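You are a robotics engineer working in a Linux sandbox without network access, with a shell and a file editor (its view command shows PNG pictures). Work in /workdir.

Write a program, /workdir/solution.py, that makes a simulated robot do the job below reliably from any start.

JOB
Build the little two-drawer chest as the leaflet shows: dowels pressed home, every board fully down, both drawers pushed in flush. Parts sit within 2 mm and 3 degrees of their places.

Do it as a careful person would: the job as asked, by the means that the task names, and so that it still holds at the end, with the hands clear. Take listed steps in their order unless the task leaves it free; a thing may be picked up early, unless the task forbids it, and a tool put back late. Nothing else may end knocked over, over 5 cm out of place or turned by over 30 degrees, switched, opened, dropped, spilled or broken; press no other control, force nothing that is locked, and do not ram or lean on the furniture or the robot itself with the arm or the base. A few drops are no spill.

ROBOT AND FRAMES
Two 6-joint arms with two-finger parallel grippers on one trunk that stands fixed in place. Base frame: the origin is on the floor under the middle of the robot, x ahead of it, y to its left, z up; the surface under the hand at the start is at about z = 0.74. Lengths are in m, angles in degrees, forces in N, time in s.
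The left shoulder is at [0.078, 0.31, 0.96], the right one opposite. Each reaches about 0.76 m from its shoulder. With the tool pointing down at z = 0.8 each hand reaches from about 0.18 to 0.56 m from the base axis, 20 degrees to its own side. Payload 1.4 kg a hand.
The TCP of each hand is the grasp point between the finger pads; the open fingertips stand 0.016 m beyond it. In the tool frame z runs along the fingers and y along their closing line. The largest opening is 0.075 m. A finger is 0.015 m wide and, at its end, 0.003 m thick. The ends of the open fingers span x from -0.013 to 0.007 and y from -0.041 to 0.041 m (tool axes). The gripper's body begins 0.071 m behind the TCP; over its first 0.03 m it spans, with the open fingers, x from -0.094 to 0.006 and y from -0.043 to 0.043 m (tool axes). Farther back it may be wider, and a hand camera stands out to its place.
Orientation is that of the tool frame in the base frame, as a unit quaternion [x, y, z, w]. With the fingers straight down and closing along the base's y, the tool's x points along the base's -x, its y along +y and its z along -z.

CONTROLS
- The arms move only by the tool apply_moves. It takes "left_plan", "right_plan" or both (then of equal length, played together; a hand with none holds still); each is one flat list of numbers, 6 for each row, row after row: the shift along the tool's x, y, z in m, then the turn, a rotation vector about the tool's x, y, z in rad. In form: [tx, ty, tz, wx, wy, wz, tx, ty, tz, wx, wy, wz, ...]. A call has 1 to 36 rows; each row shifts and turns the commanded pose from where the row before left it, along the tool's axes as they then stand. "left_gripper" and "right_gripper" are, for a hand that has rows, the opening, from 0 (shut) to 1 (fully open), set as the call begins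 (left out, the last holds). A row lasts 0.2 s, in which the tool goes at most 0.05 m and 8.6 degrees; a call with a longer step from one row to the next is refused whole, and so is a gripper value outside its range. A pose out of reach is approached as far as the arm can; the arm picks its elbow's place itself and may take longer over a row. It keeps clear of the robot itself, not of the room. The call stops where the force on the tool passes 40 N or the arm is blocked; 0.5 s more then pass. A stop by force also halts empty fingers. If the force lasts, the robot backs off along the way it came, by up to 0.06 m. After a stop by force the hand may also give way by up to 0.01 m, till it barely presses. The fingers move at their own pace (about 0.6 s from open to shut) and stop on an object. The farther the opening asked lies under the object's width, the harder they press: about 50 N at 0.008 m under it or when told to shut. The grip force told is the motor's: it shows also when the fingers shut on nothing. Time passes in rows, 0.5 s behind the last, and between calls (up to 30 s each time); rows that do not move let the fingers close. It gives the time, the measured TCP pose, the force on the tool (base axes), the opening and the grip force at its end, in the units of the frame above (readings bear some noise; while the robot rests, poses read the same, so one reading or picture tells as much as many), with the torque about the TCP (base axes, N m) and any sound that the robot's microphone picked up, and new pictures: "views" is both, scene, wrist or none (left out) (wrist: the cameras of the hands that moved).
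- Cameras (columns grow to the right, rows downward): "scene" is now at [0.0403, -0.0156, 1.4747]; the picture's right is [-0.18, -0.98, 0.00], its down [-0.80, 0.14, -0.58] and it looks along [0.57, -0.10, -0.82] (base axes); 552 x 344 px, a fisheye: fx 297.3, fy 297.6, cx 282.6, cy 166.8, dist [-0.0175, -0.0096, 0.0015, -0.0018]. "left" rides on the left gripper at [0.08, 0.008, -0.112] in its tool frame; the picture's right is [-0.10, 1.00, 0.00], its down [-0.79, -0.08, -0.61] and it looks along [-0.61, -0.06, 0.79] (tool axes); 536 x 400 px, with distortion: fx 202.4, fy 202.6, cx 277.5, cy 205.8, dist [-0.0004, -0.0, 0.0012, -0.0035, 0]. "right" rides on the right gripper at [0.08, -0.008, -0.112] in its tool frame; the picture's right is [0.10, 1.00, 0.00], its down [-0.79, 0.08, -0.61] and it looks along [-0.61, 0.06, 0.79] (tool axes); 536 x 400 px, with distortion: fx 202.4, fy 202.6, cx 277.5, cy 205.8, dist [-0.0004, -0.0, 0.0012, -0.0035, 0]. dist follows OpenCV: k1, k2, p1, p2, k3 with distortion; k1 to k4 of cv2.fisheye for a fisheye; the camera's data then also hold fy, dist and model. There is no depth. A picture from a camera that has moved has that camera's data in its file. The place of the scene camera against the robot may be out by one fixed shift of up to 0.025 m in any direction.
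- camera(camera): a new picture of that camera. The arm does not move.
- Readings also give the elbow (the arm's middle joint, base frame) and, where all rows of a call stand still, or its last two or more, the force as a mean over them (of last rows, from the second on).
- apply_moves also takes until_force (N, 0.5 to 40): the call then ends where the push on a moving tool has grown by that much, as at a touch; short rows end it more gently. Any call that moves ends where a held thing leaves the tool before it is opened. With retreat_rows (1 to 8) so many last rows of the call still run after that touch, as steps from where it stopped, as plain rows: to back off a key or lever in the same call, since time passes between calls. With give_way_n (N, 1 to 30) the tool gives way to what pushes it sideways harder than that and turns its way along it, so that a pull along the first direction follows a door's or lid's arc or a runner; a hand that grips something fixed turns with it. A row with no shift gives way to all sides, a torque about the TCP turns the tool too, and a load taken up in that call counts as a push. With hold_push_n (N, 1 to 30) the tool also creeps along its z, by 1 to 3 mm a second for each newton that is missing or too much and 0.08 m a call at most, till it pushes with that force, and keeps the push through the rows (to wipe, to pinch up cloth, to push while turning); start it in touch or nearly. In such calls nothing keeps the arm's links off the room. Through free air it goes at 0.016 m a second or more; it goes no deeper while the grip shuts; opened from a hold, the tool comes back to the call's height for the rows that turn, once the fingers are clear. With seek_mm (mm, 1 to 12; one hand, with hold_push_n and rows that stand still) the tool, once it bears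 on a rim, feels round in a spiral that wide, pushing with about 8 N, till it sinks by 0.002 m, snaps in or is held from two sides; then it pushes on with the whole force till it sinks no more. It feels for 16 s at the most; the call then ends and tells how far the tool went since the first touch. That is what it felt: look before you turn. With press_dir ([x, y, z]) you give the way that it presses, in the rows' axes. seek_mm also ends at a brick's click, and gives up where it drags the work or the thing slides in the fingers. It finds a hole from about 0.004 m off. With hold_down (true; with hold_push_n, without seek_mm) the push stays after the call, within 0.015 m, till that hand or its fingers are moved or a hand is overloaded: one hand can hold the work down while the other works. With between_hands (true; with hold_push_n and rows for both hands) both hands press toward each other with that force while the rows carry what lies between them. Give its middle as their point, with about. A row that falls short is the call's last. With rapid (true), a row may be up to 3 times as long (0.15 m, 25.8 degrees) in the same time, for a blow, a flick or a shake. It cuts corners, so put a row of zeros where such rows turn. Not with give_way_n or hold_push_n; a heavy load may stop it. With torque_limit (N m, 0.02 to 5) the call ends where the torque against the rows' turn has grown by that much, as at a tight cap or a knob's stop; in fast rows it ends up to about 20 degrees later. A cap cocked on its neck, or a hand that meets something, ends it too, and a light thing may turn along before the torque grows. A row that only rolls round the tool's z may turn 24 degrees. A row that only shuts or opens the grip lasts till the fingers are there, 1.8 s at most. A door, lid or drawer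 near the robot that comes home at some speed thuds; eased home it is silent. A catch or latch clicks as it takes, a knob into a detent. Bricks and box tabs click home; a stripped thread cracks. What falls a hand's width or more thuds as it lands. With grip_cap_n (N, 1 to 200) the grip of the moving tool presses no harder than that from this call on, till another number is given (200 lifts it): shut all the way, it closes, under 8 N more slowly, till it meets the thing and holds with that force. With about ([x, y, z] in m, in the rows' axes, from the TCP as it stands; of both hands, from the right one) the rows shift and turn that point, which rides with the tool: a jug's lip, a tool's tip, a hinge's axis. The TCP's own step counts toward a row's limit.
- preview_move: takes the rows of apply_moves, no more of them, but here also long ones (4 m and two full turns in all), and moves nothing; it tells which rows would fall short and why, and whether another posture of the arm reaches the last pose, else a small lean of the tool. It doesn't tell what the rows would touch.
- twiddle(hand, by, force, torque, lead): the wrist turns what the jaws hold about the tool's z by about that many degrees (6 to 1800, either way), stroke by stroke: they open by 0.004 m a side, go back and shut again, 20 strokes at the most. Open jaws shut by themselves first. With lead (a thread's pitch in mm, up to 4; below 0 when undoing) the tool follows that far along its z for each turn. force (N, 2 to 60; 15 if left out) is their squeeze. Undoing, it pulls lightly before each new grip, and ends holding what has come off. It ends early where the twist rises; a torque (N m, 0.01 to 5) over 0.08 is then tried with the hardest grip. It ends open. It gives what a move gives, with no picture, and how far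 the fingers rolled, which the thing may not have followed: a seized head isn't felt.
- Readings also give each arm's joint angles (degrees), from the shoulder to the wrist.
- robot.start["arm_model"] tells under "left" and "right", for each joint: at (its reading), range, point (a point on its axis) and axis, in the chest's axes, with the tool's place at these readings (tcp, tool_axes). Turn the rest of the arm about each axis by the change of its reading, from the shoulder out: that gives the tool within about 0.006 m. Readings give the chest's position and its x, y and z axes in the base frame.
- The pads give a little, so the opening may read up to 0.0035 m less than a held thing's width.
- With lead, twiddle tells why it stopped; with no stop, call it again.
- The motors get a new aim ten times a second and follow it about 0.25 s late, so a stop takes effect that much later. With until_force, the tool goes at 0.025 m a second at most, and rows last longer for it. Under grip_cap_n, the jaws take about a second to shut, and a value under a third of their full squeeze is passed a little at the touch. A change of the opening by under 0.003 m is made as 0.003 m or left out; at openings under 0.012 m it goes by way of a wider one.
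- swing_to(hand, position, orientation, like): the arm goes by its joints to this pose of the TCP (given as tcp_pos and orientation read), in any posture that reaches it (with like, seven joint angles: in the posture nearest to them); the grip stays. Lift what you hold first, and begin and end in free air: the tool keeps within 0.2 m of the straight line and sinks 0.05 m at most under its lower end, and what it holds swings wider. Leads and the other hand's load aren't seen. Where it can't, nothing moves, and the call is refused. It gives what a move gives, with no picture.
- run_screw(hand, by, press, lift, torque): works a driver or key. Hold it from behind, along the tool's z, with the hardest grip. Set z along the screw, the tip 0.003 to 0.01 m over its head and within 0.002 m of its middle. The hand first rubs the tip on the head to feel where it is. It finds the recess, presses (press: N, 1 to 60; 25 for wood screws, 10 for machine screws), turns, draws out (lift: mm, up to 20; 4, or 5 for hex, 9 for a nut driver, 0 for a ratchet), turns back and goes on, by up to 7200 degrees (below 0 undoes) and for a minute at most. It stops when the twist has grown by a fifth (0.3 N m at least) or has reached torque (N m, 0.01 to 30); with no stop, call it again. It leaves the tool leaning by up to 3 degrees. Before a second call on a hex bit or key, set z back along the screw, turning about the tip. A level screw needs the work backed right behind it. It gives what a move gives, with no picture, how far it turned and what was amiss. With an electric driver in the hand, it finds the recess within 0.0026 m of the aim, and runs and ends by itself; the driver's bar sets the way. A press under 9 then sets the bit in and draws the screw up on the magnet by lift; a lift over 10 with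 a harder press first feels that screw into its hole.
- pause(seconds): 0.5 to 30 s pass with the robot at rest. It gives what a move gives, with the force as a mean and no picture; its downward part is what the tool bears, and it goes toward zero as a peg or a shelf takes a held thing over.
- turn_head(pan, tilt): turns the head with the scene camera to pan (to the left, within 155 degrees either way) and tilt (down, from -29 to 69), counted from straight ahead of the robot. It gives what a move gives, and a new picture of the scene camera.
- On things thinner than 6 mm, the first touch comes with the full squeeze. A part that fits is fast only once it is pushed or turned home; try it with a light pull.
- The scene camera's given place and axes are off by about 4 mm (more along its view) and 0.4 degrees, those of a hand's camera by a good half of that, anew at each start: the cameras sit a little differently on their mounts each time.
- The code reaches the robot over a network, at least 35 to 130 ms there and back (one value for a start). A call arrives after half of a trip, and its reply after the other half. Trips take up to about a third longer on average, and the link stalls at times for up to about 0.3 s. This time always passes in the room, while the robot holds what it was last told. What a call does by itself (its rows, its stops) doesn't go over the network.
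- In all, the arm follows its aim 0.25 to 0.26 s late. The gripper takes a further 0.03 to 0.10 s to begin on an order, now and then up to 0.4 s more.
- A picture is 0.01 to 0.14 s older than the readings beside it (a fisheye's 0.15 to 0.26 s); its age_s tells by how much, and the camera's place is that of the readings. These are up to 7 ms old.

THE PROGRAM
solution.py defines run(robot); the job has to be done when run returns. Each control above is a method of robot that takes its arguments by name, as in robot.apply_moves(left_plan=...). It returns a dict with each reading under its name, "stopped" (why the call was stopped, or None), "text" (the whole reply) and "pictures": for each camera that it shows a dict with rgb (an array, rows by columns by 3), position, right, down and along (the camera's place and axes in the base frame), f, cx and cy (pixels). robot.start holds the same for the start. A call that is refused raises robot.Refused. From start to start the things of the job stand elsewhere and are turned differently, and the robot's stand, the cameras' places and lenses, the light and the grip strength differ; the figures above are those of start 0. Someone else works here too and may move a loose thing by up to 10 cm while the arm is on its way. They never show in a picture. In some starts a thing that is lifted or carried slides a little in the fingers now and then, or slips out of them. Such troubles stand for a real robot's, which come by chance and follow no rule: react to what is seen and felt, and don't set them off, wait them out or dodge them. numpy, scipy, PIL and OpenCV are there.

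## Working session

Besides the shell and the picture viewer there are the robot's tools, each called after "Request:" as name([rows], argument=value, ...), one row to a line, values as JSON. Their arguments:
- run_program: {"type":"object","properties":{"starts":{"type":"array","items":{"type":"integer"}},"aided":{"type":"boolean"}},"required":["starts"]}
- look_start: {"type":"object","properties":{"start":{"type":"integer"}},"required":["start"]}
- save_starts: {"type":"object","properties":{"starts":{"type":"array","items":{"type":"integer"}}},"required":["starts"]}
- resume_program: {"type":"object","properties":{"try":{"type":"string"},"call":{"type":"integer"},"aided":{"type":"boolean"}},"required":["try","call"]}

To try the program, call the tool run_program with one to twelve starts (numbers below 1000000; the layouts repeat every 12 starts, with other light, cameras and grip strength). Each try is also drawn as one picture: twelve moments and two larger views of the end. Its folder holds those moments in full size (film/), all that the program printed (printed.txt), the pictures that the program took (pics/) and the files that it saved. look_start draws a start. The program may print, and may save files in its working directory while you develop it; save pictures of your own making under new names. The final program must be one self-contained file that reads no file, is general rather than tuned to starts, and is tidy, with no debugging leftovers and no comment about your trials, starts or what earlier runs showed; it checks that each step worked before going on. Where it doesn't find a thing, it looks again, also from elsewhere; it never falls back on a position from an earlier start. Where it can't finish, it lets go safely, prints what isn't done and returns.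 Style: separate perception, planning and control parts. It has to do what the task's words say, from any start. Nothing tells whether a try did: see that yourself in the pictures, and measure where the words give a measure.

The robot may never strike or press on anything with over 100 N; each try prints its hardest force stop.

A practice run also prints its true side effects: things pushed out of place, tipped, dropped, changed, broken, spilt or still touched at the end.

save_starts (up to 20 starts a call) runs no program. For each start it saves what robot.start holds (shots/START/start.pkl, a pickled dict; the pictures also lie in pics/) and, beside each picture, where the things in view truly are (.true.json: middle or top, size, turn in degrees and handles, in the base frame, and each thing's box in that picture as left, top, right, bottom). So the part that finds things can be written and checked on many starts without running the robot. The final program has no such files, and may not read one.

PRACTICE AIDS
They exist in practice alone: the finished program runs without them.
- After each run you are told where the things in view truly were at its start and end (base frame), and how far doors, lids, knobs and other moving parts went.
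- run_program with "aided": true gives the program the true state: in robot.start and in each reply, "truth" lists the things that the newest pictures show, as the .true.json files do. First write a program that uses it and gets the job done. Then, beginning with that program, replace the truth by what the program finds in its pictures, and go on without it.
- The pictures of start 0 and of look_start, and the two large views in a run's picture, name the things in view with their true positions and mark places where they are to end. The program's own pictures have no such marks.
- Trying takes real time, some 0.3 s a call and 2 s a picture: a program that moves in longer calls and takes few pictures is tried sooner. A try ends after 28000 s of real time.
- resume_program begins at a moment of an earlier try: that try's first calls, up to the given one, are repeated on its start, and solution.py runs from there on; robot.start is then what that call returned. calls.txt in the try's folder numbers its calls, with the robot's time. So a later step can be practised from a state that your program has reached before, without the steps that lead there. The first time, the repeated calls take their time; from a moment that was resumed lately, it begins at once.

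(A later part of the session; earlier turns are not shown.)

```bash
cd /workdir; cat src/a_geometry.py src/b_kit.py src/c_arm.py
```

```text
"""Builds the two-drawer chest of the leaflet with a two-armed robot.

The work is described in the frame of the blue work board (x away from the robot, y to the
left, z up from the board's face).  The parts of the program are: geometry and kit, arm model,
perception, planning, control, and the steps of the job.
"""
import contextlib
import copy
import functools
import itertools

import cv2
import numpy as np
from scipy.spatial.transform import Rotation

MM = 0.001
DEG = np.pi / 180
HANDS = ('left', 'right')
UP = np.array([0, 0, 1.0])


class Trouble(Exception):
    """A step could not be done the way it was tried."""


# A step also fails if a computation in it finds nothing to work on.
MISHAPS = (Trouble, ValueError, LookupError, cv2.error)


# ======================================================================================
# Geometry
# ======================================================================================

def rot_x(a):
    c, s = np.cos(a), np.sin(a)
    return np.array([[1, 0, 0], [0, c, -s], [0, s, c]])


def rot_y(a):
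    c, s = np.cos(a), np.sin(a)
    return np.array([[c, 0, s], [0, 1, 0], [-s, 0, c]])


def rot_z(a):
    c, s = np.cos(a), np.sin(a)
    return np.array([[c, -s, 0], [s, c, 0], [0, 0, 1]])


def rot_about(vector):
    return cv2.Rodrigues(np.asarray(vector, float))[0]


def rotvec(R):
    return Rotation.from_matrix(R).as_rotvec()


def pose(p=(0, 0, 0), R=None):
    T = np.eye(4)
    T[:3, 3] = p
    if R is not None:
        T[:3, :3] = R
    return T


def inverse(T):
    return np.linalg.inv(T)


def apply(T, points):
    """One or many points, moved by one or many poses."""
    points = np.asarray(points)
    shift = T[..., :3, 3] if T.ndim == 2 or points.ndim == 1 else T[..., None, :3, 3]
    return points @ np.swapaxes(T[..., :3, :3], -1, -2) + shift


def step_pose(step):
    """Pose of a small step: a shift and a rotation vector."""
    return pose(step[:3], rot_about(step[3:]))


def step_between(A, B):
    """The step, in the axes of A, that leads from pose A to pose B."""
    return np.r_[A[:3, :3].T @ (B[:3, 3] - A[:3, 3]), rotvec(A[:3, :3].T @ B[:3, :3])]


def shifted(T, shift):
    T = T.copy()
    T[..., :3, 3] += shift
    return T


def raised(T, height):
    return shifted(T, (0, 0, height))


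def blend(A, B, share):
    return A @ step_pose(share * step_between(A, B))


def unit(v):
    v = np.asarray(v, float)
    return v / np.linalg.norm(v, axis=-1, keepdims=True)


def heading(T):
    return np.arctan2(T[1, 0], T[0, 0])


def surface(lo, hi, spacing):
    """Points on the faces of a box."""
    counts = np.maximum(np.ceil((hi - lo) / spacing).astype(int), 1)
    cells = np.stack(np.meshgrid(*(np.arange(n + 1) for n in counts)), axis=-1).reshape(-1, 3)
    return lo + (hi - lo) * cells[np.any((cells == 0) | (cells == counts), axis=1)] / counts


def spread(x, y, z, rx, ry, rz):
    """Covariance of a pose from standard deviations in millimetres and degrees."""
    return np.diag(np.square([x * MM, y * MM, z * MM, rx * DEG, ry * DEG, rz * DEG]))


# ======================================================================================
# The kit: shapes of the parts, in millimetres, each in its own frame
# ======================================================================================

OTHER, WHITE, BLUE, WOOD, PINK, BLACK, BROWN, GREY = range(8)
RESTING = spread(1.5, 1.5, 0.1, 0.05, 0.05, 0.8)


class Part:
    """A rigid thing, and where it is.

    Its outline comes from boxes and from round pieces (pins, holes); the bulk lists further
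    boxes that only take up room.  The play is the covariance of the ways in which it can shift.
    A held part has a hand, and a grip: its pose in that tool's frame; if it is only to be set
    down elsewhere, that place is its errand.  A part that has been put on the chest has that
    for its base, until it is found to be home.
    """

    def __init__(self, name, boxes=(), rounds=(), bulk=(), at=None, edges=True):
        self.name = name
        self.boxes, self.bulk = ([(np.array(b[0:6:2]) * MM, np.array(b[1:6:2]) * MM, b[6]) for b in group]
                                 for group in (boxes, bulk))
        self.rounds = [(points * MM, colour) for points, colour in rounds]
        self.edges = edges
        self.pose = self.taken_from = np.eye(4) if at is None else at
        self.cov, self.play = spread(0.4, 0.4, 0.2, 0.1, 0.1, 0.2), RESTING
        self.hand = self.grip = self.errand = self.base = None
        self.home = self.lost = False

    def doubt(self, play, frame=None):
        """Sets how uncertain the pose is, along and about the axes of a frame (or of the board, at the part)."""
        local = inverse(self.pose) @ (pose(self.pose[:3, 3]) if frame is None else frame)
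        turn = np.kron(np.eye(2), local[:3, :3])
        turn[:3, 3:] = np.cross(local[:3, 3], local[:3, :3].T).T
        self.cov = self.play = turn @ play @ turn.T

    def stir(self, size):
        """Allows for the part having shifted by so many times its play."""
        self.cov = self.cov + size ** 2 * self.play

    def rest(self, level):
        """Takes the part to stand upright on a level."""
        self.pose = pose([*self.pose[:2, 3], level], rot_z(heading(self.pose)))
        self.doubt(RESTING)

    def at(self, place):
        """A copy at another pose."""
        twin = copy.copy(self)
        twin.pose = place
        return twin

    def shell(self, spacing=0.015):
        """Points all over the part, in its own frame."""
        return np.vstack([surface(lo, hi, spacing) for lo, hi, _ in self.boxes + self.bulk])


def turned(profile, x=0.0, y=0.0):
    """Points on an upright round piece; the profile lists (height, radius)."""
    a = np.arange(16) * np.pi / 8
    return np.vstack([np.c_[x + r * np.cos(a), y + r * np.sin(a), np.full(16, z)] for z, r in profile])


PEGS = (-42, 30)
PLINTH_TOP = 17
HOLES = [(x, y) for y in (-127.5, 0, 127.5) for x in PEGS]
HOLDER_Y = -178
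HOLDER_HOLES = [(x, HOLDER_Y) for x in (-100, -60, -20, 20, 60, 100)]
UPRIGHTS = {'partition': (54.2, 185, 0), 'right side': (67.5, 232, -127.5), 'left side': (67.5, 279, 127.5)}
BACK_Y = 322
RACKS = [(y, 40, 8) for _, y, _ in UPRIGHTS.values()] + [(BACK_Y, 75, 2)]
TABLE = -9
RAILS = (-150, -50)


def make_board():
    """The work board with all that is fixed to it: a dowel holder, rails and clips."""
    rails = [(*RAILS, y - 6, y + 6, 0, 25, BLACK) for y in (-70, 70)]
    clips = [(a * x - 8, a * x + 8, y + b * (half + 3) - 3, y + b * (half + 3) + 3, 0, 16, BLACK)
             for y, x, half in RACKS for a in (-1, 1) for b in (-1, 1)]
    boxes = [(-180, 180, -350.3, 350.3, -8, -0.7, BLUE), (-120, 120, -193.3, -163, 0.5, 11.3, BLACK)]
    return Part('work board', boxes, bulk=rails + clips)


class Chest(Part):
    """The plinth with all that has come home on it; its frame is under the plinth's middle."""

    def __init__(self):
        holes = [(turned([(PLINTH_TOP, 4.2)], x, y), BLACK) for x, y in HOLES]
        super().__init__('chest', [(-67.4, 67.4, -134.8, 134.8, 2.5, 16.8, WHITE)], holes, at=pose((0.085, 0, 0)))

    def join(self, part, place):
        """Makes a part a piece of the chest, at a place in its frame."""
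        boxes, bulk = ([(*np.sort(apply(place, [lo, hi]), axis=0), colour) for lo, hi, colour in group]
                       for group in (part.boxes, part.bulk))
        bare = [(points, colour) for points, colour in self.rounds
                if not any(np.all((lo < points.mean(axis=0)) & (points.mean(axis=0) < hi)) for lo, hi, _ in boxes + bulk)]
        self.rounds = bare + [(apply(place, points), colour) for points, colour in part.rounds]
        self.boxes, self.bulk, part.home = self.boxes + boxes, self.bulk + bulk, True

    def pegs(self):
        """The dowels, pins and knobs alone."""
        twin = self.at(self.pose)
        twin.boxes = []
        return twin


def make_upright(name):
    rear, y, _ = UPRIGHTS[name]
    pins = [(turned([(75, 4), (82.5, 4), (84.7, 2.5)], x), WOOD) for x in PEGS]
    return Part(name, [(-67.5, rear, -7.4, 7.4, 0.5, 74.7, WHITE)], pins,
                [(x - 4, x + 4, -4, 4, 75, 85, WOOD) for x in PEGS], pose((0, y * MM, 0)))


def make_back():
    return Part('back', [(-124.5, 124.5, -1.4, 1.4, -0.3, 73.2, BROWN)], at=pose((0, BACK_Y * MM, 0)))


def make_top():
    return Part('top', [(-67.4, 67.4, -134.8, 134.8, 0.3, 14.8, WHITE), (55.6, 67.4, -134.8, 134.8, 14.8, 40, WHITE)],
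                at=pose((-0.1, 0, 0.025)))


def make_drawer(at):
    """A drawer; its frame is at the middle of the front's lower edge, with x toward the back."""
    boxes = [(0, 7.8, -55.1, 55.1, 0.5, 72.8, PINK),
             (7.8, 116.5, -55.1, -50.2, 0, 62.8, WOOD), (7.8, 116.5, 50.2, 55.1, 0, 62.8, WOOD),
             (113.7, 118.7, -52.5, 52.5, 0, 62.8, WOOD), (7.8, 113.7, -50.2, 50.2, 0, 4.2, WOOD)]
    knob = turned([(-20, 5), (-16, 8.5), (-12, 4.5)])[:, ::-1] + [0, 0, 39]
    return Part('drawer', boxes, [(knob, WOOD)], [(-20, 0, -8.5, 8.5, 30.5, 47.5, WOOD)], at)


def make_dowel(at):
    """A dowel; its frame is in its middle, with z along it."""
    shape = turned([(-15, 2.6), (-13.3, 4), (13.3, 4), (15, 2.6)])
    return Part('dowel', rounds=[(shape, WOOD)], bulk=[(-3.8, 3.8, -3.8, 3.8, -15, 15, WOOD)], at=at)


def make_room():
    """The table, and the space taken by the leaflets and by things beside the board."""
    return Part('room', [(-215, 600, -900, 900, -60, TABLE, GREY)], edges=False, bulk=[
        (265, 600, -900, 900, TABLE, 260, OTHER),
        (-215, 270, 395, 900, TABLE, 70, OTHER), (-215, 270, -900, -395, TABLE, 70, OTHER)])


def make_trunk(at):
    """The space taken by the robot's trunk and by the mounts of its arms; its frame is the base frame."""
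    return Part('trunk', edges=False, at=at, bulk=[
        (-50, 155, -900, 900, 400, 1400, OTHER), (0, 180, 120, 480, 400, 890, OTHER), (0, 180, -480, -120, 400, 890, OTHER)])


class World:
    """What is known of the things on the table."""

    def __init__(self):
        self.room, self.board, self.chest = make_room(), make_board(), Chest()
        self.uprights = [make_upright(name) for name in UPRIGHTS]
        self.back, self.top = make_back(), make_top()
        self.drawers, self.dowels = [], []

    def parts(self):
        """The work board, and all that can move on it."""
        parts = [self.board, self.chest, *self.uprights, self.back, self.top, *self.drawers, *self.dowels]
        return [part for part in parts if not part.home]

    def besides(self, part):
        return [rest for rest in self.parts() if rest is not part]

    def loose_dowels(self):
        return [dowel for dowel in self.dowels if not dowel.hand]

    def lost(self):
        return [part for part in self.parts() if part.lost and not part.hand]

    def load(self, hand):
        return next((part for part in self.parts() if part.hand == hand), None)


# ======================================================================================
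# The arms: kinematics in the robot's base frame, and the shape of a hand
# ======================================================================================

SHOULDER = {'left': np.array([0.06, 0.3, 0.96]), 'right': np.array([0.06, -0.3, 0.96])}
SHOULDER_OUT, UPPER_ARM, FOREARM, FOREARM_BEND, WRIST = 0.0191, 0.264, 0.2531, 0.2398, 0.0748
TOOL = np.array([0.0441, 0, 0.1654])
JOINT_LOW = np.array([-120, -60, 36, -81, -80, -110]) * DEG
JOINT_HIGH = np.array([120, 105, 165, 81, 80, 110]) * DEG
STIFFNESS = np.array([350, 350, 350, 20, 20, 20.0])
STICKING = np.array([0.06, 0.28, 0.1, 0.45, 0.4, 0.38]) * DEG
FULL_OPENING = 0.075
TIP = 0.016
HAND_LINE, ARM_GAP = np.linspace(-TOOL, [-0.044, 0, -0.04], 6), 0.13


def chain(q, hand):
    """The joints' places and axes, and the tool's pose."""
    R1 = rot_z(q[0])
    R2, R3, R4 = R1 @ rot_y(q[1]), R1 @ rot_y(q[1] + q[2] - FOREARM_BEND), R1 @ rot_y(q[1] + q[2] + q[3])
    R6 = R4 @ rot_x(q[4]) @ rot_z(q[5])
    shoulder = SHOULDER[hand] + SHOULDER_OUT * R1[:, 0]
    elbow = shoulder + UPPER_ARM * R2[:, 2]
    wrist = elbow + FOREARM * R3[:, 2]
    hub = wrist + WRIST * R4[:, 2]
    places = np.array([SHOULDER[hand], shoulder, elbow, wrist, hub, hub])
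    axes = np.array([R1[:, 2], R1[:, 1], R1[:, 1], R1[:, 1], R4[:, 0], R6[:, 2]])
    return places, axes, pose(hub + R6 @ TOOL, R6)


def forward(q, hand):
    return chain(q, hand)[2]


def jacobian(q, hand, point=(0, 0, 0)):
    """Shift and turn (base axes) of a point of the tool for a turn of each joint."""
    places, axes, tool = chain(q, hand)
    return np.vstack([np.cross(axes, apply(tool, point) - places).T, axes.T])


def backward(T, hand):
    """Joint angles for one or many tool poses; NaN beyond the arm's length."""
    R = T[..., :3, :3]
    hub = T[..., :3, 3] - R @ TOOL - SHOULDER[hand]
    q0 = np.arctan2(hub[..., 1], hub[..., 0])
    c, s = np.cos(q0)[..., None], np.sin(q0)[..., None]
    ahead, aside = c * R[..., 0, :] + s * R[..., 1, :], c * R[..., 1, :] - s * R[..., 0, :]
    pitch = np.arctan2(ahead[..., 2], R[..., 2, 2]) % (2 * np.pi)
    out = np.hypot(hub[..., 0], hub[..., 1]) - SHOULDER_OUT - WRIST * np.sin(pitch)
    up = hub[..., 2] - WRIST * np.cos(pitch)
    cosine = (out ** 2 + up ** 2 - UPPER_ARM ** 2 - FOREARM ** 2) / (2 * UPPER_ARM * FOREARM)
    bend = np.where(np.abs(cosine) < 1, np.arccos(np.clip(cosine, -1, 1)), np.nan)
    q1 = np.arctan2(out, up) - np.arctan2(FOREARM * np.sin(bend), UPPER_ARM + FOREARM * np.cos(bend))
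    q2 = bend + FOREARM_BEND
    return np.stack([q0, q1, q2, pitch - q1 - q2, -np.arcsin(np.clip(aside[..., 2], -1, 1)),
                     np.arctan2(aside[..., 0], aside[..., 1])], axis=-1)


def read_joints(reply, hand):
    """Joint angles that agree best with the rounded readings of joints, elbow and tool."""
    angles = reply[hand + '_joint angles']
    side = -1 if hand == 'left' else 1
    q = np.array([side * angles[0], angles[1], angles[3], angles[4], side * (angles[5] - 90), side * angles[6]]) * DEG
    places, axes, tool = chain(q, hand)
    elbow = np.cross(axes, places[2] - places).T * [1, 1, 0, 0, 0, 0]
    turn = Rotation.from_quat(reply[hand + '_orientation']).as_matrix() @ tool[:3, :3].T
    J = np.vstack([np.eye(6), jacobian(q, hand), elbow[:2]])
    gap = np.r_[np.zeros(6), reply[hand + '_tcp_pos'] - tool[:3, 3], rotvec(turn), (reply[hand + '_elbow'] - places[2])[:2]]
    weight = 1 / np.r_[[0.04 * DEG] * 6, [0.06 * MM] * 3, [0.05 * DEG] * 3, [0.12 * MM] * 2]
    return q + np.linalg.lstsq(J * weight[:, None], gap * weight, rcond=None)[0]


def joint_room(q):
    """How far the nearest joint is from its limit; negative if beyond it or out of reach."""
    return np.nan_to_num(np.minimum(q - JOINT_LOW, JOINT_HIGH - q), nan=-1.0).min(axis=-1)


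def skeleton(q, hand):
    """Points along an arm's two long links, and then along its wrist and hand."""
    places, _, tool = chain(q, hand)
    links = np.linspace(places[1:4], places[2:5], 6, axis=1).reshape(-1, 3)
    return np.vstack([links, apply(tool, HAND_LINE), apply(tool, [[0.07, 0, -0.125]])])


def elbow_room(one, another):
    """How much more room than they need two skeletons, up to their hands, leave for the other arm; an elbow needs the most."""
    gaps = np.linalg.norm(one[:, None] - another, axis=2)
    gaps = np.minimum(gaps, gaps.T).min(axis=1)
    return min(gaps[:18].min() - ARM_GAP, gaps[5] - 0.185)


def tool_axes(azimuth, tilt, roll=0.0):
    """Fingers down, tilted forward toward the azimuth with the camera underneath, then rolled."""
    return rot_z(azimuth) @ rot_y(-tilt) @ np.diag([-1.0, 1, -1]) @ rot_z(roll)


# Along a finger, in millimetres: z in the tool frame, x of its back edge, its thickness.
FINGER = np.array([(16, -6, 3), (12, -10, 3.7), (8, -13.5, 4.5), (0, -20.5, 6.2), (-10, -30, 9.5), (-20, -41, 12.5),
                   (-32, -58, 16), (-42, -80, 19), (-54, -94, 23), (-68, -94, 25)])
FINGER_FRONT = 6
HAND_BOXES = [(-94, 7, -44, 44, -101, -68, BLACK), (-76, -12, -32, 32, -200, -101, BLACK),
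              (-12, 70, -10, 10, -134, -122, BLACK), (66, 100, -22, 22, -138, -114, BLACK), (72, 92, -22, 22, -114, -104, BLACK)]


def hand_boxes(width):
    """Boxes round a hand that is open this wide."""
    half = width / MM / 2
    boxes = list(HAND_BOXES)
    for (z1, front, thin), (z0, back, thick) in zip(FINGER[:-1], FINGER[1:]):
        outer, edge = half + (thin + thick) / 2, (front + back) / 2
        boxes += [(edge, FINGER_FRONT, low, high, z0, z1, BLACK) for low, high in ((half, outer), (-outer, -half))]
    return boxes


def make_hand(hand, width, at):
    part = Part(hand + ' hand', hand_boxes(width), at=at, edges=False)
    part.hand = hand
    return part


def make_fingertips(width, at):
    """The ends of both fingers, as their camera sees them."""
    half = width / MM / 2 + 0.4
    corners = np.array([(x, half + y, z) for z, back, thick in ((16, -5.5, 2.75), (2, -18.5, 5.5))
                        for x in (back, 5.2) for y in (0, thick)])
    return Part('fingertips', rounds=[(corners * [1, side, 1], BLACK) for side in (1, -1)], at=at)


class Arm:
    """One arm: its readings, its command, the side of its gears' play, and the sag of its joints."""

    def __init__(self, hand, reply):
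        self.hand = hand
        self.q = self.command = read_joints(reply, hand)
        self.command_known = True
        self.sense, self.sag = np.zeros(6), np.zeros(6)
        self.read(reply)

    def read(self, reply):
        """Takes in new readings and tells how far the joints have gone."""
        before, self.q = self.q, read_joints(reply, self.hand)
        moved = self.q - before
        self.sense = np.clip(self.sense + moved / (0.12 * DEG) * (np.abs(moved) > 0.07 * DEG), -1, 1)
        lead = self.command - self.q
        self.sag = np.clip(self.sag, lead - 1.3 * STICKING, lead + 1.3 * STICKING)
        self.width, self.force = reply[self.hand + '_width'], reply[self.hand + '_wrist_force']
        self.gripping = self.width > 0.001 and reply[self.hand + '_grasp_force'] > 5
        return np.linalg.norm(moved)
```

```bash
cd /workdir; cat src/f_search.py src/g_grips.py
```

```text
def log_colours(picture):
    """Log colours of a picture, with its white taken as zero."""
    rgb = cv2.GaussianBlur(picture.rgb, (0, 0), 0.7)
    light = rgb.mean(axis=2)
    bright = (light > np.percentile(light, 85)) & (rgb.max(axis=2) < 250)
    white = np.median(rgb[bright], axis=0) if bright.sum() > 200 else np.full(3, 240.0)
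    return np.log((rgb + 6) / (white + 6)).astype(np.float32)


def find_board(picture, level):
    """The board's rough pose in the base frame, from its blue in a scene picture; or None."""
    r, g, b = cv2.split(log_colours(picture))
    blue = ((b - r > 0.22) & (b - g > 0.04) & (g - r > 0.04) & (b > -2.2)).astype(np.float32)
    white = ((r > -0.3) & (b > -0.3)).astype(np.float32)
    x, y = np.meshgrid(np.arange(-0.2, 0.21, 0.012), np.arange(-0.378, 0.39, 0.012))
    x, y = x.ravel(), y.ravel()
    inside = (np.abs(x) < 0.18) & (np.abs(y) < 0.35)
    slab = (np.abs(y) < 0.12) & ((np.abs(x - 0.085) < 0.055) | (np.abs(x + 0.1) < 0.055))
    points = np.c_[x, y, np.where(slab, np.where(x > 0, 0.017, 0.04), 0.0)]
    wants_blue = np.where(inside, np.where(slab, -1.0, 1.0), -1.5)

    def score(places):
        turns = np.array([rot_z(a) for a in places[:, 2]])
        world = np.einsum('nij,pj->npi', turns, points) + np.c_[places[:, :2], np.full(len(places), level)][:, None]
        pixels = picture.project(world)[0]
        return picture.sample(pixels, blue) @ wants_blue + 0.5 * picture.sample(pixels, white) @ slab

    places = np.array(list(itertools.product(np.arange(0.3, 0.72, 0.03), np.arange(-0.3, 0.41, 0.03), [-0.15, 0, 0.15])))
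    best = places[score(places).argmax()]
    for size in (0.012, 0.006, 0.003):
        steps = np.arange(-2, 3) * size
        places = best + np.array(list(itertools.product(steps, steps, 4 * steps)))
        scores = score(places)
        best = places[scores.argmax()]
    return pose([best[0], best[1], level], rot_z(best[2])) if scores.max() > 0.12 * inside.sum() else None


def ramp(values, low, high):
    return np.clip((values - low) / (high - low), 0, 1)


@functools.lru_cache(4)
def likeness(picture):
    """How much each pixel looks like wood (first layer) and like a drawer's pink front (second)."""
    r, g, b = cv2.split(log_colours(picture))
    lit = ramp(r, -2.7, -2.2)
    wood = ramp(r - b, 0.15, 0.36) * ramp(g - b, 0.07, 0.2) * lit
    pink = ramp(r - g, 0.09, 0.18) * ramp((r - g) - 1.6 * (g - b), -0.03, 0.06) * ramp(g - b, -0.36, -0.24) * lit
    return np.dstack([wood, pink])


def sight(picture, points):
    """How well a picture shows each point: 0 if hidden or outside, 1 if near and in the open."""
    if picture.free is None:
        grid = np.stack(np.meshgrid(*(np.arange(0, n, 3) for n in picture.size)), axis=-1)
        depth = picture.solids.cast(picture.pose[:3, 3], picture.rays(grid))[0]
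        picture.free = cv2.erode(np.minimum(depth, 9).astype(np.float32), np.ones((2, 2)))
    pixels, depth = picture.project(points)
    cells = np.clip(np.nan_to_num(pixels / 3 + 1), 0, np.array(picture.free.shape[::-1]) - 1).astype(int)
    seen = picture.inside(pixels, 6) & (depth > 0.04) & (picture.free[cells[..., 1], cells[..., 0]] > depth - 0.002)
    return pixels, seen * np.minimum(1, picture.focal[0] * 0.0009 / np.maximum(depth, 0.01)) ** 2


def plan_view(picture, points):
    """The likeness to wood at a grid of points, and how well the picture shows them."""
    pixels, seen = sight(picture, points)
    return picture.sample(pixels, likeness(picture))[..., 0], seen


def stencil(boxes, angle, cell, radius):
    """A mask of rectangles (x0, x1, y0, y1 in millimetres), turned about the middle of the mask."""
    steps = np.arange(-radius, radius + 1) * cell / MM
    x, y = np.meshgrid(steps, steps, indexing='ij')
    u, v = x * np.cos(angle) + y * np.sin(angle), y * np.cos(angle) - x * np.sin(angle)
    soft = cell / MM / 2
    return np.max([ramp(np.minimum(np.minimum(u - x0, x1 - u), np.minimum(v - y0, y1 - v)), -soft, soft)
                   for x0, x1, y0, y1 in boxes], axis=0).astype(np.float32)


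def cover(values, known, mask, usual):
    """Mean of the known values under a mask, at each place; the usual value stands for the rest."""
    share = cv2.filter2D((known * (values - usual)).astype(np.float32), -1, mask / mask.sum())
    return usual + share


def peaks(scores, least, apart, count):
    """Places (turn, row, column) of the best scores, each some cells apart from the better ones."""
    best, found = scores.max(axis=0), []
    while len(found) < count and best.max() > least:
        i, j = np.unravel_index(best.argmax(), best.shape)
        found.append((scores[:, i, j].argmax(), i, j))
        best[max(i - apart, 0):i + apart + 1, max(j - apart, 0):j + apart + 1] = -np.inf
    return found


def field(cell, area):
    """A grid of points over an area (x0, x1, y0, y1) of the board's plane."""
    x, y = np.meshgrid(np.arange(*area[:2], cell), np.arange(*area[2:], cell), indexing='ij')
    return np.stack([x, y, 0 * x], axis=-1)


def resting_places(parts, area, cell):
    """A grid of points where the middle of a lying dowel could be, and which of them are open to one."""
    points = field(cell, area)
    height, closed = np.full(points.shape[:-1], -1.0), np.zeros(points.shape[:-1], bool)
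    for part in parts:
        local = apply(inverse(part.pose), points + [0, 0, part.pose[2, 3]])[..., :2]
        for lo, hi, _ in part.boxes + [box for box in part.bulk if box[2] == OTHER]:
            over = np.all((local >= lo[:2]) & (local <= hi[:2]), axis=-1)
            height = np.where(over, np.maximum(height, part.pose[2, 3] + hi[2]), height)
            closed |= over & (part.name == 'drawer')
    points[..., 2] = np.maximum(height, TABLE * MM) + 0.0045
    return points, (height > -0.5) & (height < 0.045) & ~closed


def drawer_evidence(picture, area):
    """Rays of a picture that reach the board's level in the area, and what their pixels look like."""
    pixels = np.stack(np.meshgrid(*(np.arange(0, n, 2) for n in picture.size)), axis=-1).reshape(-1, 2)
    points = picture.on_level(pixels, 0.002)
    near = np.all((points[:, :2] > np.array(area[0::2]) - [0, 0.1]) & (points[:, :2] < np.array(area[1::2]) + 0.1), axis=1)
    pixels = pixels[near & (sight(picture, points)[1] > 0)]
    return picture.pose[:3, 3], picture.rays(pixels), likeness(picture)[pixels[:, 1], pixels[:, 0]]


def drawer_match(evidence, places):
    """How well a drawer at each place (x, y, turn) explains the wood and pink pixels."""
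    eye, rays, like = evidence
    c, s = np.cos(places[:, 2:]), np.sin(places[:, 2:])
    dx, dy = eye[0] - places[:, :1], eye[1] - places[:, 1:2]
    start = [c * dx + s * dy + 0.06, c * dy - s * dx, eye[2]]
    slope = [1 / (v + 1e-9) for v in (c * rays[:, 0] + s * rays[:, 1], c * rays[:, 1] - s * rays[:, 0], rays[:, 2])]

    def meet(*box):
        ends = [[(box[2 * i + j] * MM - start[i]) * slope[i] for j in (0, 1)] for i in range(3)]
        enter = [np.minimum(*pair) for pair in ends]
        first = np.maximum(np.maximum(enter[0], enter[1]), enter[2])
        last = np.minimum(np.minimum(np.maximum(*ends[0]), np.maximum(*ends[1])), np.maximum(*ends[2]))
        return np.where(first < last, first, np.inf), first > enter[2]

    front, (body, through_wall) = meet(0, 8, -55, 55, 0, 73)[0], meet(8, 119, -50, 50, 0, 63)
    pink = np.isfinite(front) & ~(through_wall & (body < front))
    wood = np.isfinite(body) & ~pink
    return pink @ (2 * like[:, 1] + 0.2 * like[:, 0] - 0.6) + wood @ (like[:, 0] + 0.2 * like[:, 1] - 0.45)


def spot_drawer(picture, area):
    """The pose at which a drawer best explains what the known things do not; or None."""
    eye, rays, like = drawer_evidence(picture, area)
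    spots = (eye + rays * (0.04 - eye[2]) / rays[:, 2:])[:, :2]
    middles = field(0.014, area).reshape(-1, 3)[:, :2]
    filled = np.array([like[np.abs(spots - middle).max(axis=1) < 0.04].sum() for middle in middles])
    middles = middles[np.argsort(-filled)[:80]]
    near = np.abs(spots[:, None] - middles).max(axis=2).min(axis=1) < 0.11
    places = np.array([[x, y, a] for x, y in middles for a in np.arange(0, 360, 15) * DEG])
    for size in (0.006, 0.004, 0.002, 0):
        scores = np.concatenate([drawer_match((eye, rays[near], like[near]), batch)
                                 for batch in np.array_split(places, len(places) // 60 + 1)])
        best = places[np.argsort(-scores)[:8]]
        places = np.repeat(best, 25, axis=0) + np.random.default_rng(0).normal(size=(200, 3)) * [size, size, 14 * size]
        places = np.vstack([best, places])
    return pose([*best[0, :2], 0], rot_z(best[0, 2])) @ pose([-0.06, 0, 0]) if scores.max() > 60 else None


def spot_dowels(picture, parts, area):
    """Poses at which a dowel may stand in the holder or lie on one of the parts or on the table."""
    found = []
    for x, y in HOLDER_HOLES:
        wood, seen = plan_view(picture, np.array([[[x, y, z] for z in (19, 22, 25, 28, 30)]]) * MM)
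        if seen.min() > 0.1 and wood.mean() > 0.5:
            found.append(pose((x * MM, y * MM, 0.018)))
    cell, angles = 0.0015, np.arange(0, 180, 12) * DEG
    points, open_ = resting_places(parts, area, cell)
    wood, seen = plan_view(picture, points)
    known = (seen > 0.05) & open_
    ring = [(-13, 13, 8, 11), (-13, 13, -11, -8), (19, 23, -5, 5), (-23, -19, -5, 5)]
    scores = np.array([cover(wood, known, stencil([(-13, 13, -2.5, 2.5)], angle, cell, 16), 0.2)
                       - 0.7 * cover(wood, known, stencil(ring, angle, cell, 16), 0.1) for angle in angles])
    return found + [pose(points[i, j], rot_z(angles[k]) @ rot_y(np.pi / 2)) for k, i, j in peaks(scores, 0.36, 4, 16)]


def stands_out(picture, dowel):
    """Whether a picture shows wood within the outline of a dowel, and something else all round it."""
    pixels, depth = picture.project(apply(dowel.pose, dowel.rounds[0][0]))
    shape = np.zeros(picture.rgb.shape[:2], np.uint8)
    cv2.fillConvexPoly(shape, cv2.convexHull(np.round(16 * pixels).astype(np.int32)), 1, shift=4)
    away = cv2.distanceTransform(1 - shape, cv2.DIST_L2, 3) * depth.mean() / picture.focal[0]
    wood, shares = likeness(picture)[..., 0], []
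    for area, inner in ((shape > 0, True), ((away > 0.002) & (away < 0.0045), False)):
        rows, columns = np.nonzero(area)
        if len(rows) < 12:
            return False
        hit, box, _ = picture.solids.cast(picture.pose[:3, 3], picture.rays(np.c_[columns, rows]))
        telling = hit > depth.mean() - 0.004 if inner else ~np.isin(picture.solids.colour[box], (WOOD, PINK))
        if telling.mean() < 0.4:
            return False
        shares.append(wood[rows, columns][telling].mean())
    return shares[0] > 0.5 and shares[1] < 0.22


def confirm(picture, part, others):
    """Fits a newly spotted part to one picture, and tells if its outline is there."""
    place, cov = picture.pose, picture.cov
    picture.cov = spread(0.1, 0.1, 0.1, 0.03, 0.03, 0.03)
    seen = refine([picture], [part], [part], others + picture.blockers)
    picture.pose, picture.cov = place, cov
    return bool(seen) and picture.counts[part][1] >= 8


def track_down(picture, part, others, places, doubt, share=0.5):
    """The pose near one of some places at which a picture shows most of a part's outline, well over a share of it; or None."""
    best = 5, None
    for place in places:
        twin = part.at(place)
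        twin.doubt(doubt)
        if confirm(picture, twin, others):
            looked, found = picture.counts[twin]
            best = max(best, (found - share * looked, twin.pose), key=lambda option: option[0])
    return best[1]


def spot_fingers(picture, width, at):
    """How far the open fingers stand from their expected pose in the camera's frame; or None."""
    view = copy.copy(picture)
    view.pose, view.cov = np.eye(4), spread(0.01, 0.01, 0.01, 0.001, 0.001, 0.001)
    tips = make_fingertips(width, at)
    tips.cov = spread(2.5, 2, 2.5, 0.2, 0.2, 0.2)
    body = Part('body', HAND_BOXES[:1], at=at, edges=False)
    return step_between(at, tips.pose) if refine([view], [tips], [tips], [body]) else None


# ======================================================================================
# Planning: ways to hold the parts
# ======================================================================================

TIP_CORNERS = np.array([[FINGER_FRONT, 0, 16], [FINGER[0, 1], 0, 16]]) * MM
TIP_MIDDLE = TIP_CORNERS.mean(axis=0)
FLIP = pose(R=rot_x(np.pi))
DOWEL_END = np.array([0, 0, 0.015])
PAD_DEPTH = 0.0033
NUDGE = 0.025
FINGER_TAPER = 11.3 * DEG
# For each tilt of the hand, the middle and the half length of the pad's stretch that meets a lying dowel.
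PAD_CHORD = np.array([(-28, -8, 8), (-15, -2.9, 8.6), (0, -1.7, 7.6), (15, 0.4, 6.3), (30, 3.8, 3.8), (45, 6, 3.3)])


class Grips:
    """Tool poses in some part's frame, with their merits, the hand's opening and the width to be held."""

    def __init__(self, opening, options, width=0.0):
        self.opening, self.options, self.width = opening, options, width
        self.tools = np.reshape([tool for tool, _ in options], (-1, 4, 4))
        self.merits = np.array([merit for _, merit in options])

    def __add__(self, more):
        return Grips(self.opening, self.options + more.options, self.width)

    def only(self, wanted):
        return Grips(self.opening, list(itertools.compress(self.options, wanted)), self.width)


def tips_at(point, R, x, opening=0.0):
    """The tool pose with this x of the fingertips over a point and their lowest corner level with it."""
    over = R @ [x, 0, TIP]
    lowest = (TIP_CORNERS @ R[2]).min() - abs(R[2, 1]) * (opening / 2 + FINGER[0, 2] * MM)
    return pose(point - np.r_[over[:2], lowest], R)


def axial_grip(lean, overlap):
    """Pose in the tool frame of a dowel that is held by so much of its length, with its z pointing out."""
    R = rot_y(lean)
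    pad = TIP_MIDDLE - [0.002, 0, 0.007]
    return pose(pad + R[:, 2] * (((TIP_CORNERS - pad) @ R[:, 2]).max() + DOWEL_END[2] - overlap), R)


def spun(T, count=24):
    """A pose turned about its own z by equal steps."""
    return np.array([T @ pose(R=rot_z(a)) for a in np.linspace(0, 2 * np.pi, count, endpoint=False)])


def stands(dowel):
    return abs(dowel.pose[2, 2]) > 0.8


def standing_grips(point, overlap, leans):
    """Ways to hold a dowel by its upper end while it stands with its middle at a point; the first lean is the best."""
    return Grips(0.02, [(tool, -abs(lean - leans[0]) / 5) for lean in leans
                        for tool in spun(pose(point) @ FLIP) @ inverse(axial_grip(lean * DEG, overlap))])


def free_end_grips(place):
    """Ways to take a lying dowel that leave one of its ends free."""
    middle, axis = place[:3, 3], place[:3, 2]
    turns = [(way, tilt, tool_axes(np.arctan2(way[1], way[0]), tilt * DEG)) for way in (axis, -axis) for tilt in (0, 8, 16)]
    # A dowel that escapes shoots off by its free end, which should not point at the table's front edge.
    return Grips(0.018, [(tips_at(middle + 0.0045 * way - [0, 0, PAD_DEPTH], R, FINGER_FRONT * MM),
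                          -abs(tilt - 5) / 20 - ramp(0.2 * way[0] - middle[0], 0.12, 0.25)) for way, tilt, R in turns])


def plumb(tool, grip, foot):
    """The tool pose near a given one at which the held dowel stands upright with its foot at a point."""
    axis = tool[:3, :3] @ grip[:3, 2]
    turn = np.cross(axis, [0, 0, -1])
    R = rot_about(turn / np.sinc(np.arccos(np.clip(-axis[2], -1, 1)) / np.pi)) @ tool[:3, :3]
    return pose(foot - R @ apply(grip, DOWEL_END), R)


def clamped(grip, lengthwise):
    """A dowel's pose in the tool frame once the shut fingers have drawn it in line, with z toward its free end."""
    axis = np.array([0.0, 1, 0]) if lengthwise else unit(grip[:3, 2] * [1, 0, 1])
    middle = grip[:3, 3] * [1, 0, 1]
    axis = axis if axis @ (middle - TIP_MIDDLE + [0.002, 0, 0.004]) >= 0 else -axis
    across = np.array([1.0, 0, 0]) if lengthwise else np.array([axis[2], 0, -axis[0]])
    return pose(middle, np.c_[across, np.cross(axis, across), axis])


def squeeze_grip(dowel, settings):
    """Any closing of the fingers on a lying dowel: its tool poses, opening, tolerance and merit.

    The settings are the azimuth, tilt and lean of the hand, the dowel's offsets along and across
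    the pads, and the spare opening.
    """
    azimuth, tilt, lean, along, across, spare = settings
    R = rot_z(azimuth) @ rot_x(lean) @ tool_axes(0, tilt)
    axis = np.abs(dowel.pose[:3, 2] @ rot_z(azimuth))
    skew = np.arctan2(axis[1], axis[0])
    opening = 0.008 * axis[0] + 0.029 * axis[1] + spare
    middle, half = (np.interp(tilt / DEG, PAD_CHORD[:, 0], PAD_CHORD[:, i]) * MM for i in (1, 2))
    point = dowel.pose[:3, 3] + rot_z(azimuth) @ [along, across, -PAD_DEPTH]
    tolerance = min(spare / 2 - abs(across) + 0.001, half - abs(along) + 0.001 + 0.008 * axis[0] ** 2)
    shallow = abs(np.sin(lean)) * (opening / 2 + 0.003 + 0.015 * axis[1])
    # A dowel that lies askew has to swing round between the pads, and shoots off if their stretch is short.
    swing = np.interp(skew / DEG, [0, 25, 50, 58, 74, 81, 90], [0, 0.4, 2, 4, 4, 0.6, 0.2]) * (1 + 1.5 * ramp(tilt / DEG, 25, 42))
    merit = -swing - abs(tilt) - (shallow / 0.0014) ** 2
    return [tips_at(point, R, middle, opening)], opening, tolerance, merit - abs(along) / 0.012


def nudge_stroke(dowel, azimuth, tilt, roll, aside):
    """The poses between which the straight edge of the shut fingers pushes a lying dowel."""
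    R = tool_axes(azimuth, tilt, roll)
    way = unit(R[:, 0] * [1, 1, 0])
    start = dowel.pose[:3, 3] - way * (0.01 + 0.012 * abs(dowel.pose[:3, 2] @ way)) + aside * np.cross(UP, way)
    behind = 0.005 * np.sin(tilt) * R[:, 2] * [1, 1, 0]
    tool = tips_at(start + behind - [0, 0, 0.003], R, FINGER_FRONT * MM)
    return np.array([tool, shifted(tool, (NUDGE + 0.006) * way)])


def rake_stroke(dowel, azimuth, tilt, side):
    """The poses between which the shut fingers, laid flat over a lying dowel, drag it back.

    A dowel that lies across the stroke rolls toward the tips, so the stroke ends before it gets there.
    """
    R, outward = tool_axes(azimuth, tilt, side * 90 * DEG), rot_z(azimuth)[:, 0]
    skew = np.arccos(abs(dowel.pose[:3, 2] @ outward))
    crest = dowel.pose[:3, 3] + 0.0036 * UP + outward * (0.0016 + np.cos(skew) * min(0.013, 0.007 / np.sin(skew + 1e-6)))
    overhang = 0.0058 / np.cos(tilt + FINGER_TAPER)
    flat = [-0.002, -np.sign(R[2, 1]) * (FINGER[0, 2] * MM + FINGER_TAPER * overhang), TIP - overhang]
    tool = pose(crest - R @ flat, R)
    return np.array([tool, shifted(tool, -outward * (1.9 * (overhang - 0.004) + 0.014 * np.cos(skew) ** 4))])


def wall_grips(start, end, depth, width, tilts=(-24, -12, 0, 12, 20, 28, 36), leans=(0,), spacing=12.5):
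    """Ways to take a wall from above, between two points of its upper edge, the middle being best; all lengths in millimetres."""
    length = np.linalg.norm(np.subtract(end, start))
    start, end = np.array(start) * MM, np.array(end) * MM
    options = []
    for way, tilt, lean in itertools.product((end - start, start - end), tilts, leans):
        R = rot_z(np.arctan2(way[1], way[0])) @ rot_x(lean * DEG) @ tool_axes(0, tilt * DEG)
        for share in np.linspace(0, 1, 2 * int(length / spacing / 2) + 1):
            point = start + share * (end - start) - [0, 0, depth * MM]
            merit = -abs(tilt - 8) / 20 - abs(lean) / 2 - abs(share - 0.5) * length / 40
            options.append((pose(point - R @ TIP_MIDDLE, R), merit))
    return Grips((width + 11) * MM, options, width * MM)


def touches(point, way, tilts=(0, 10, 20, 30)):
    """Ways to put the tips of the shut fingers to a point, for pushing along a direction."""
    turns = [tool_axes(azimuth * DEG, tilt * DEG, roll * DEG)
             for azimuth in range(-90, 91, 15) for tilt in tilts for roll in (-90, -45, 0, 45, 90)]
    return Grips(0.0, [(pose(point - R @ TIP_MIDDLE - way * np.abs(R[:, 0] @ way) * 0.006, R), 8 * (R[:, 2] @ way - 1))
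                       for R in turns])


def front_touches(point):
    """Ways to lay the broad end of the shut fingers across a point of the chest's front."""
    turns = [(tool_axes(0, tilt * DEG, roll * DEG), tilt) for tilt in (22, 28, 34, 40, 46) for roll in (-90, 90)]
    edges = [TIP_MIDDLE + [0, np.sign(R[0, 1]) * FINGER[0, 2] * MM, 0] for R, _ in turns]
    return Grips(0.0, [(pose(point - R @ edge, R), -abs(tilt - 30) / 20) for (R, tilt), edge in zip(turns, edges)])


UPRIGHT_GRIPS = wall_grips((-31, 0, 75), (19, 0, 75), 20, 15)
BACK_GRIPS = wall_grips((-100, 0, 73), (100, 0, 73), 18, 3, tilts=(-12, 0, 12, 20, 28, 34, 40))
TOP_GRIPS = wall_grips((61.5, -60, 40), (61.5, 60, 40), 20, 12)
FRONT_GRIPS = wall_grips((4, -25, 73), (4, 25, 73), 18, 8)
DRAWER_GRIPS = (FRONT_GRIPS + wall_grips((116.2, -25, 63), (116.2, 25, 63), 18, 5)
                + wall_grips((35, -52.6, 63), (85, -52.6, 63), 18, 5) + wall_grips((35, 52.6, 63), (85, 52.6, 63), 18, 5))
KNOB_GRIPS = Grips(0.028, [(pose((-0.016, 0, 0.039), tool_axes(0, tilt * DEG)) @ pose((0.004, 0, -0.009)), 0)
                           for tilt in (44, 52, 60)], 0.017)
# What each hand can take hold of to slide the work board: the dowel holder, and the pairs of clips.
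HANDLES = {'right': [wall_grips((-105, HOLDER_Y, 11.3), (105, HOLDER_Y, 11.3), 8, 30, tilts=(0, 10, 20, 30), leans=(0, -7, 7))],
           'left': [wall_grips((side * x - 5, y, 16), (side * x + 5, y, 16), 7, 2 * half + 12,
                               tilts=(0, 6, 12, 16, 20, 24), spacing=5)
                    for y, x, half in RACKS for side in (-1, 1)]}
```

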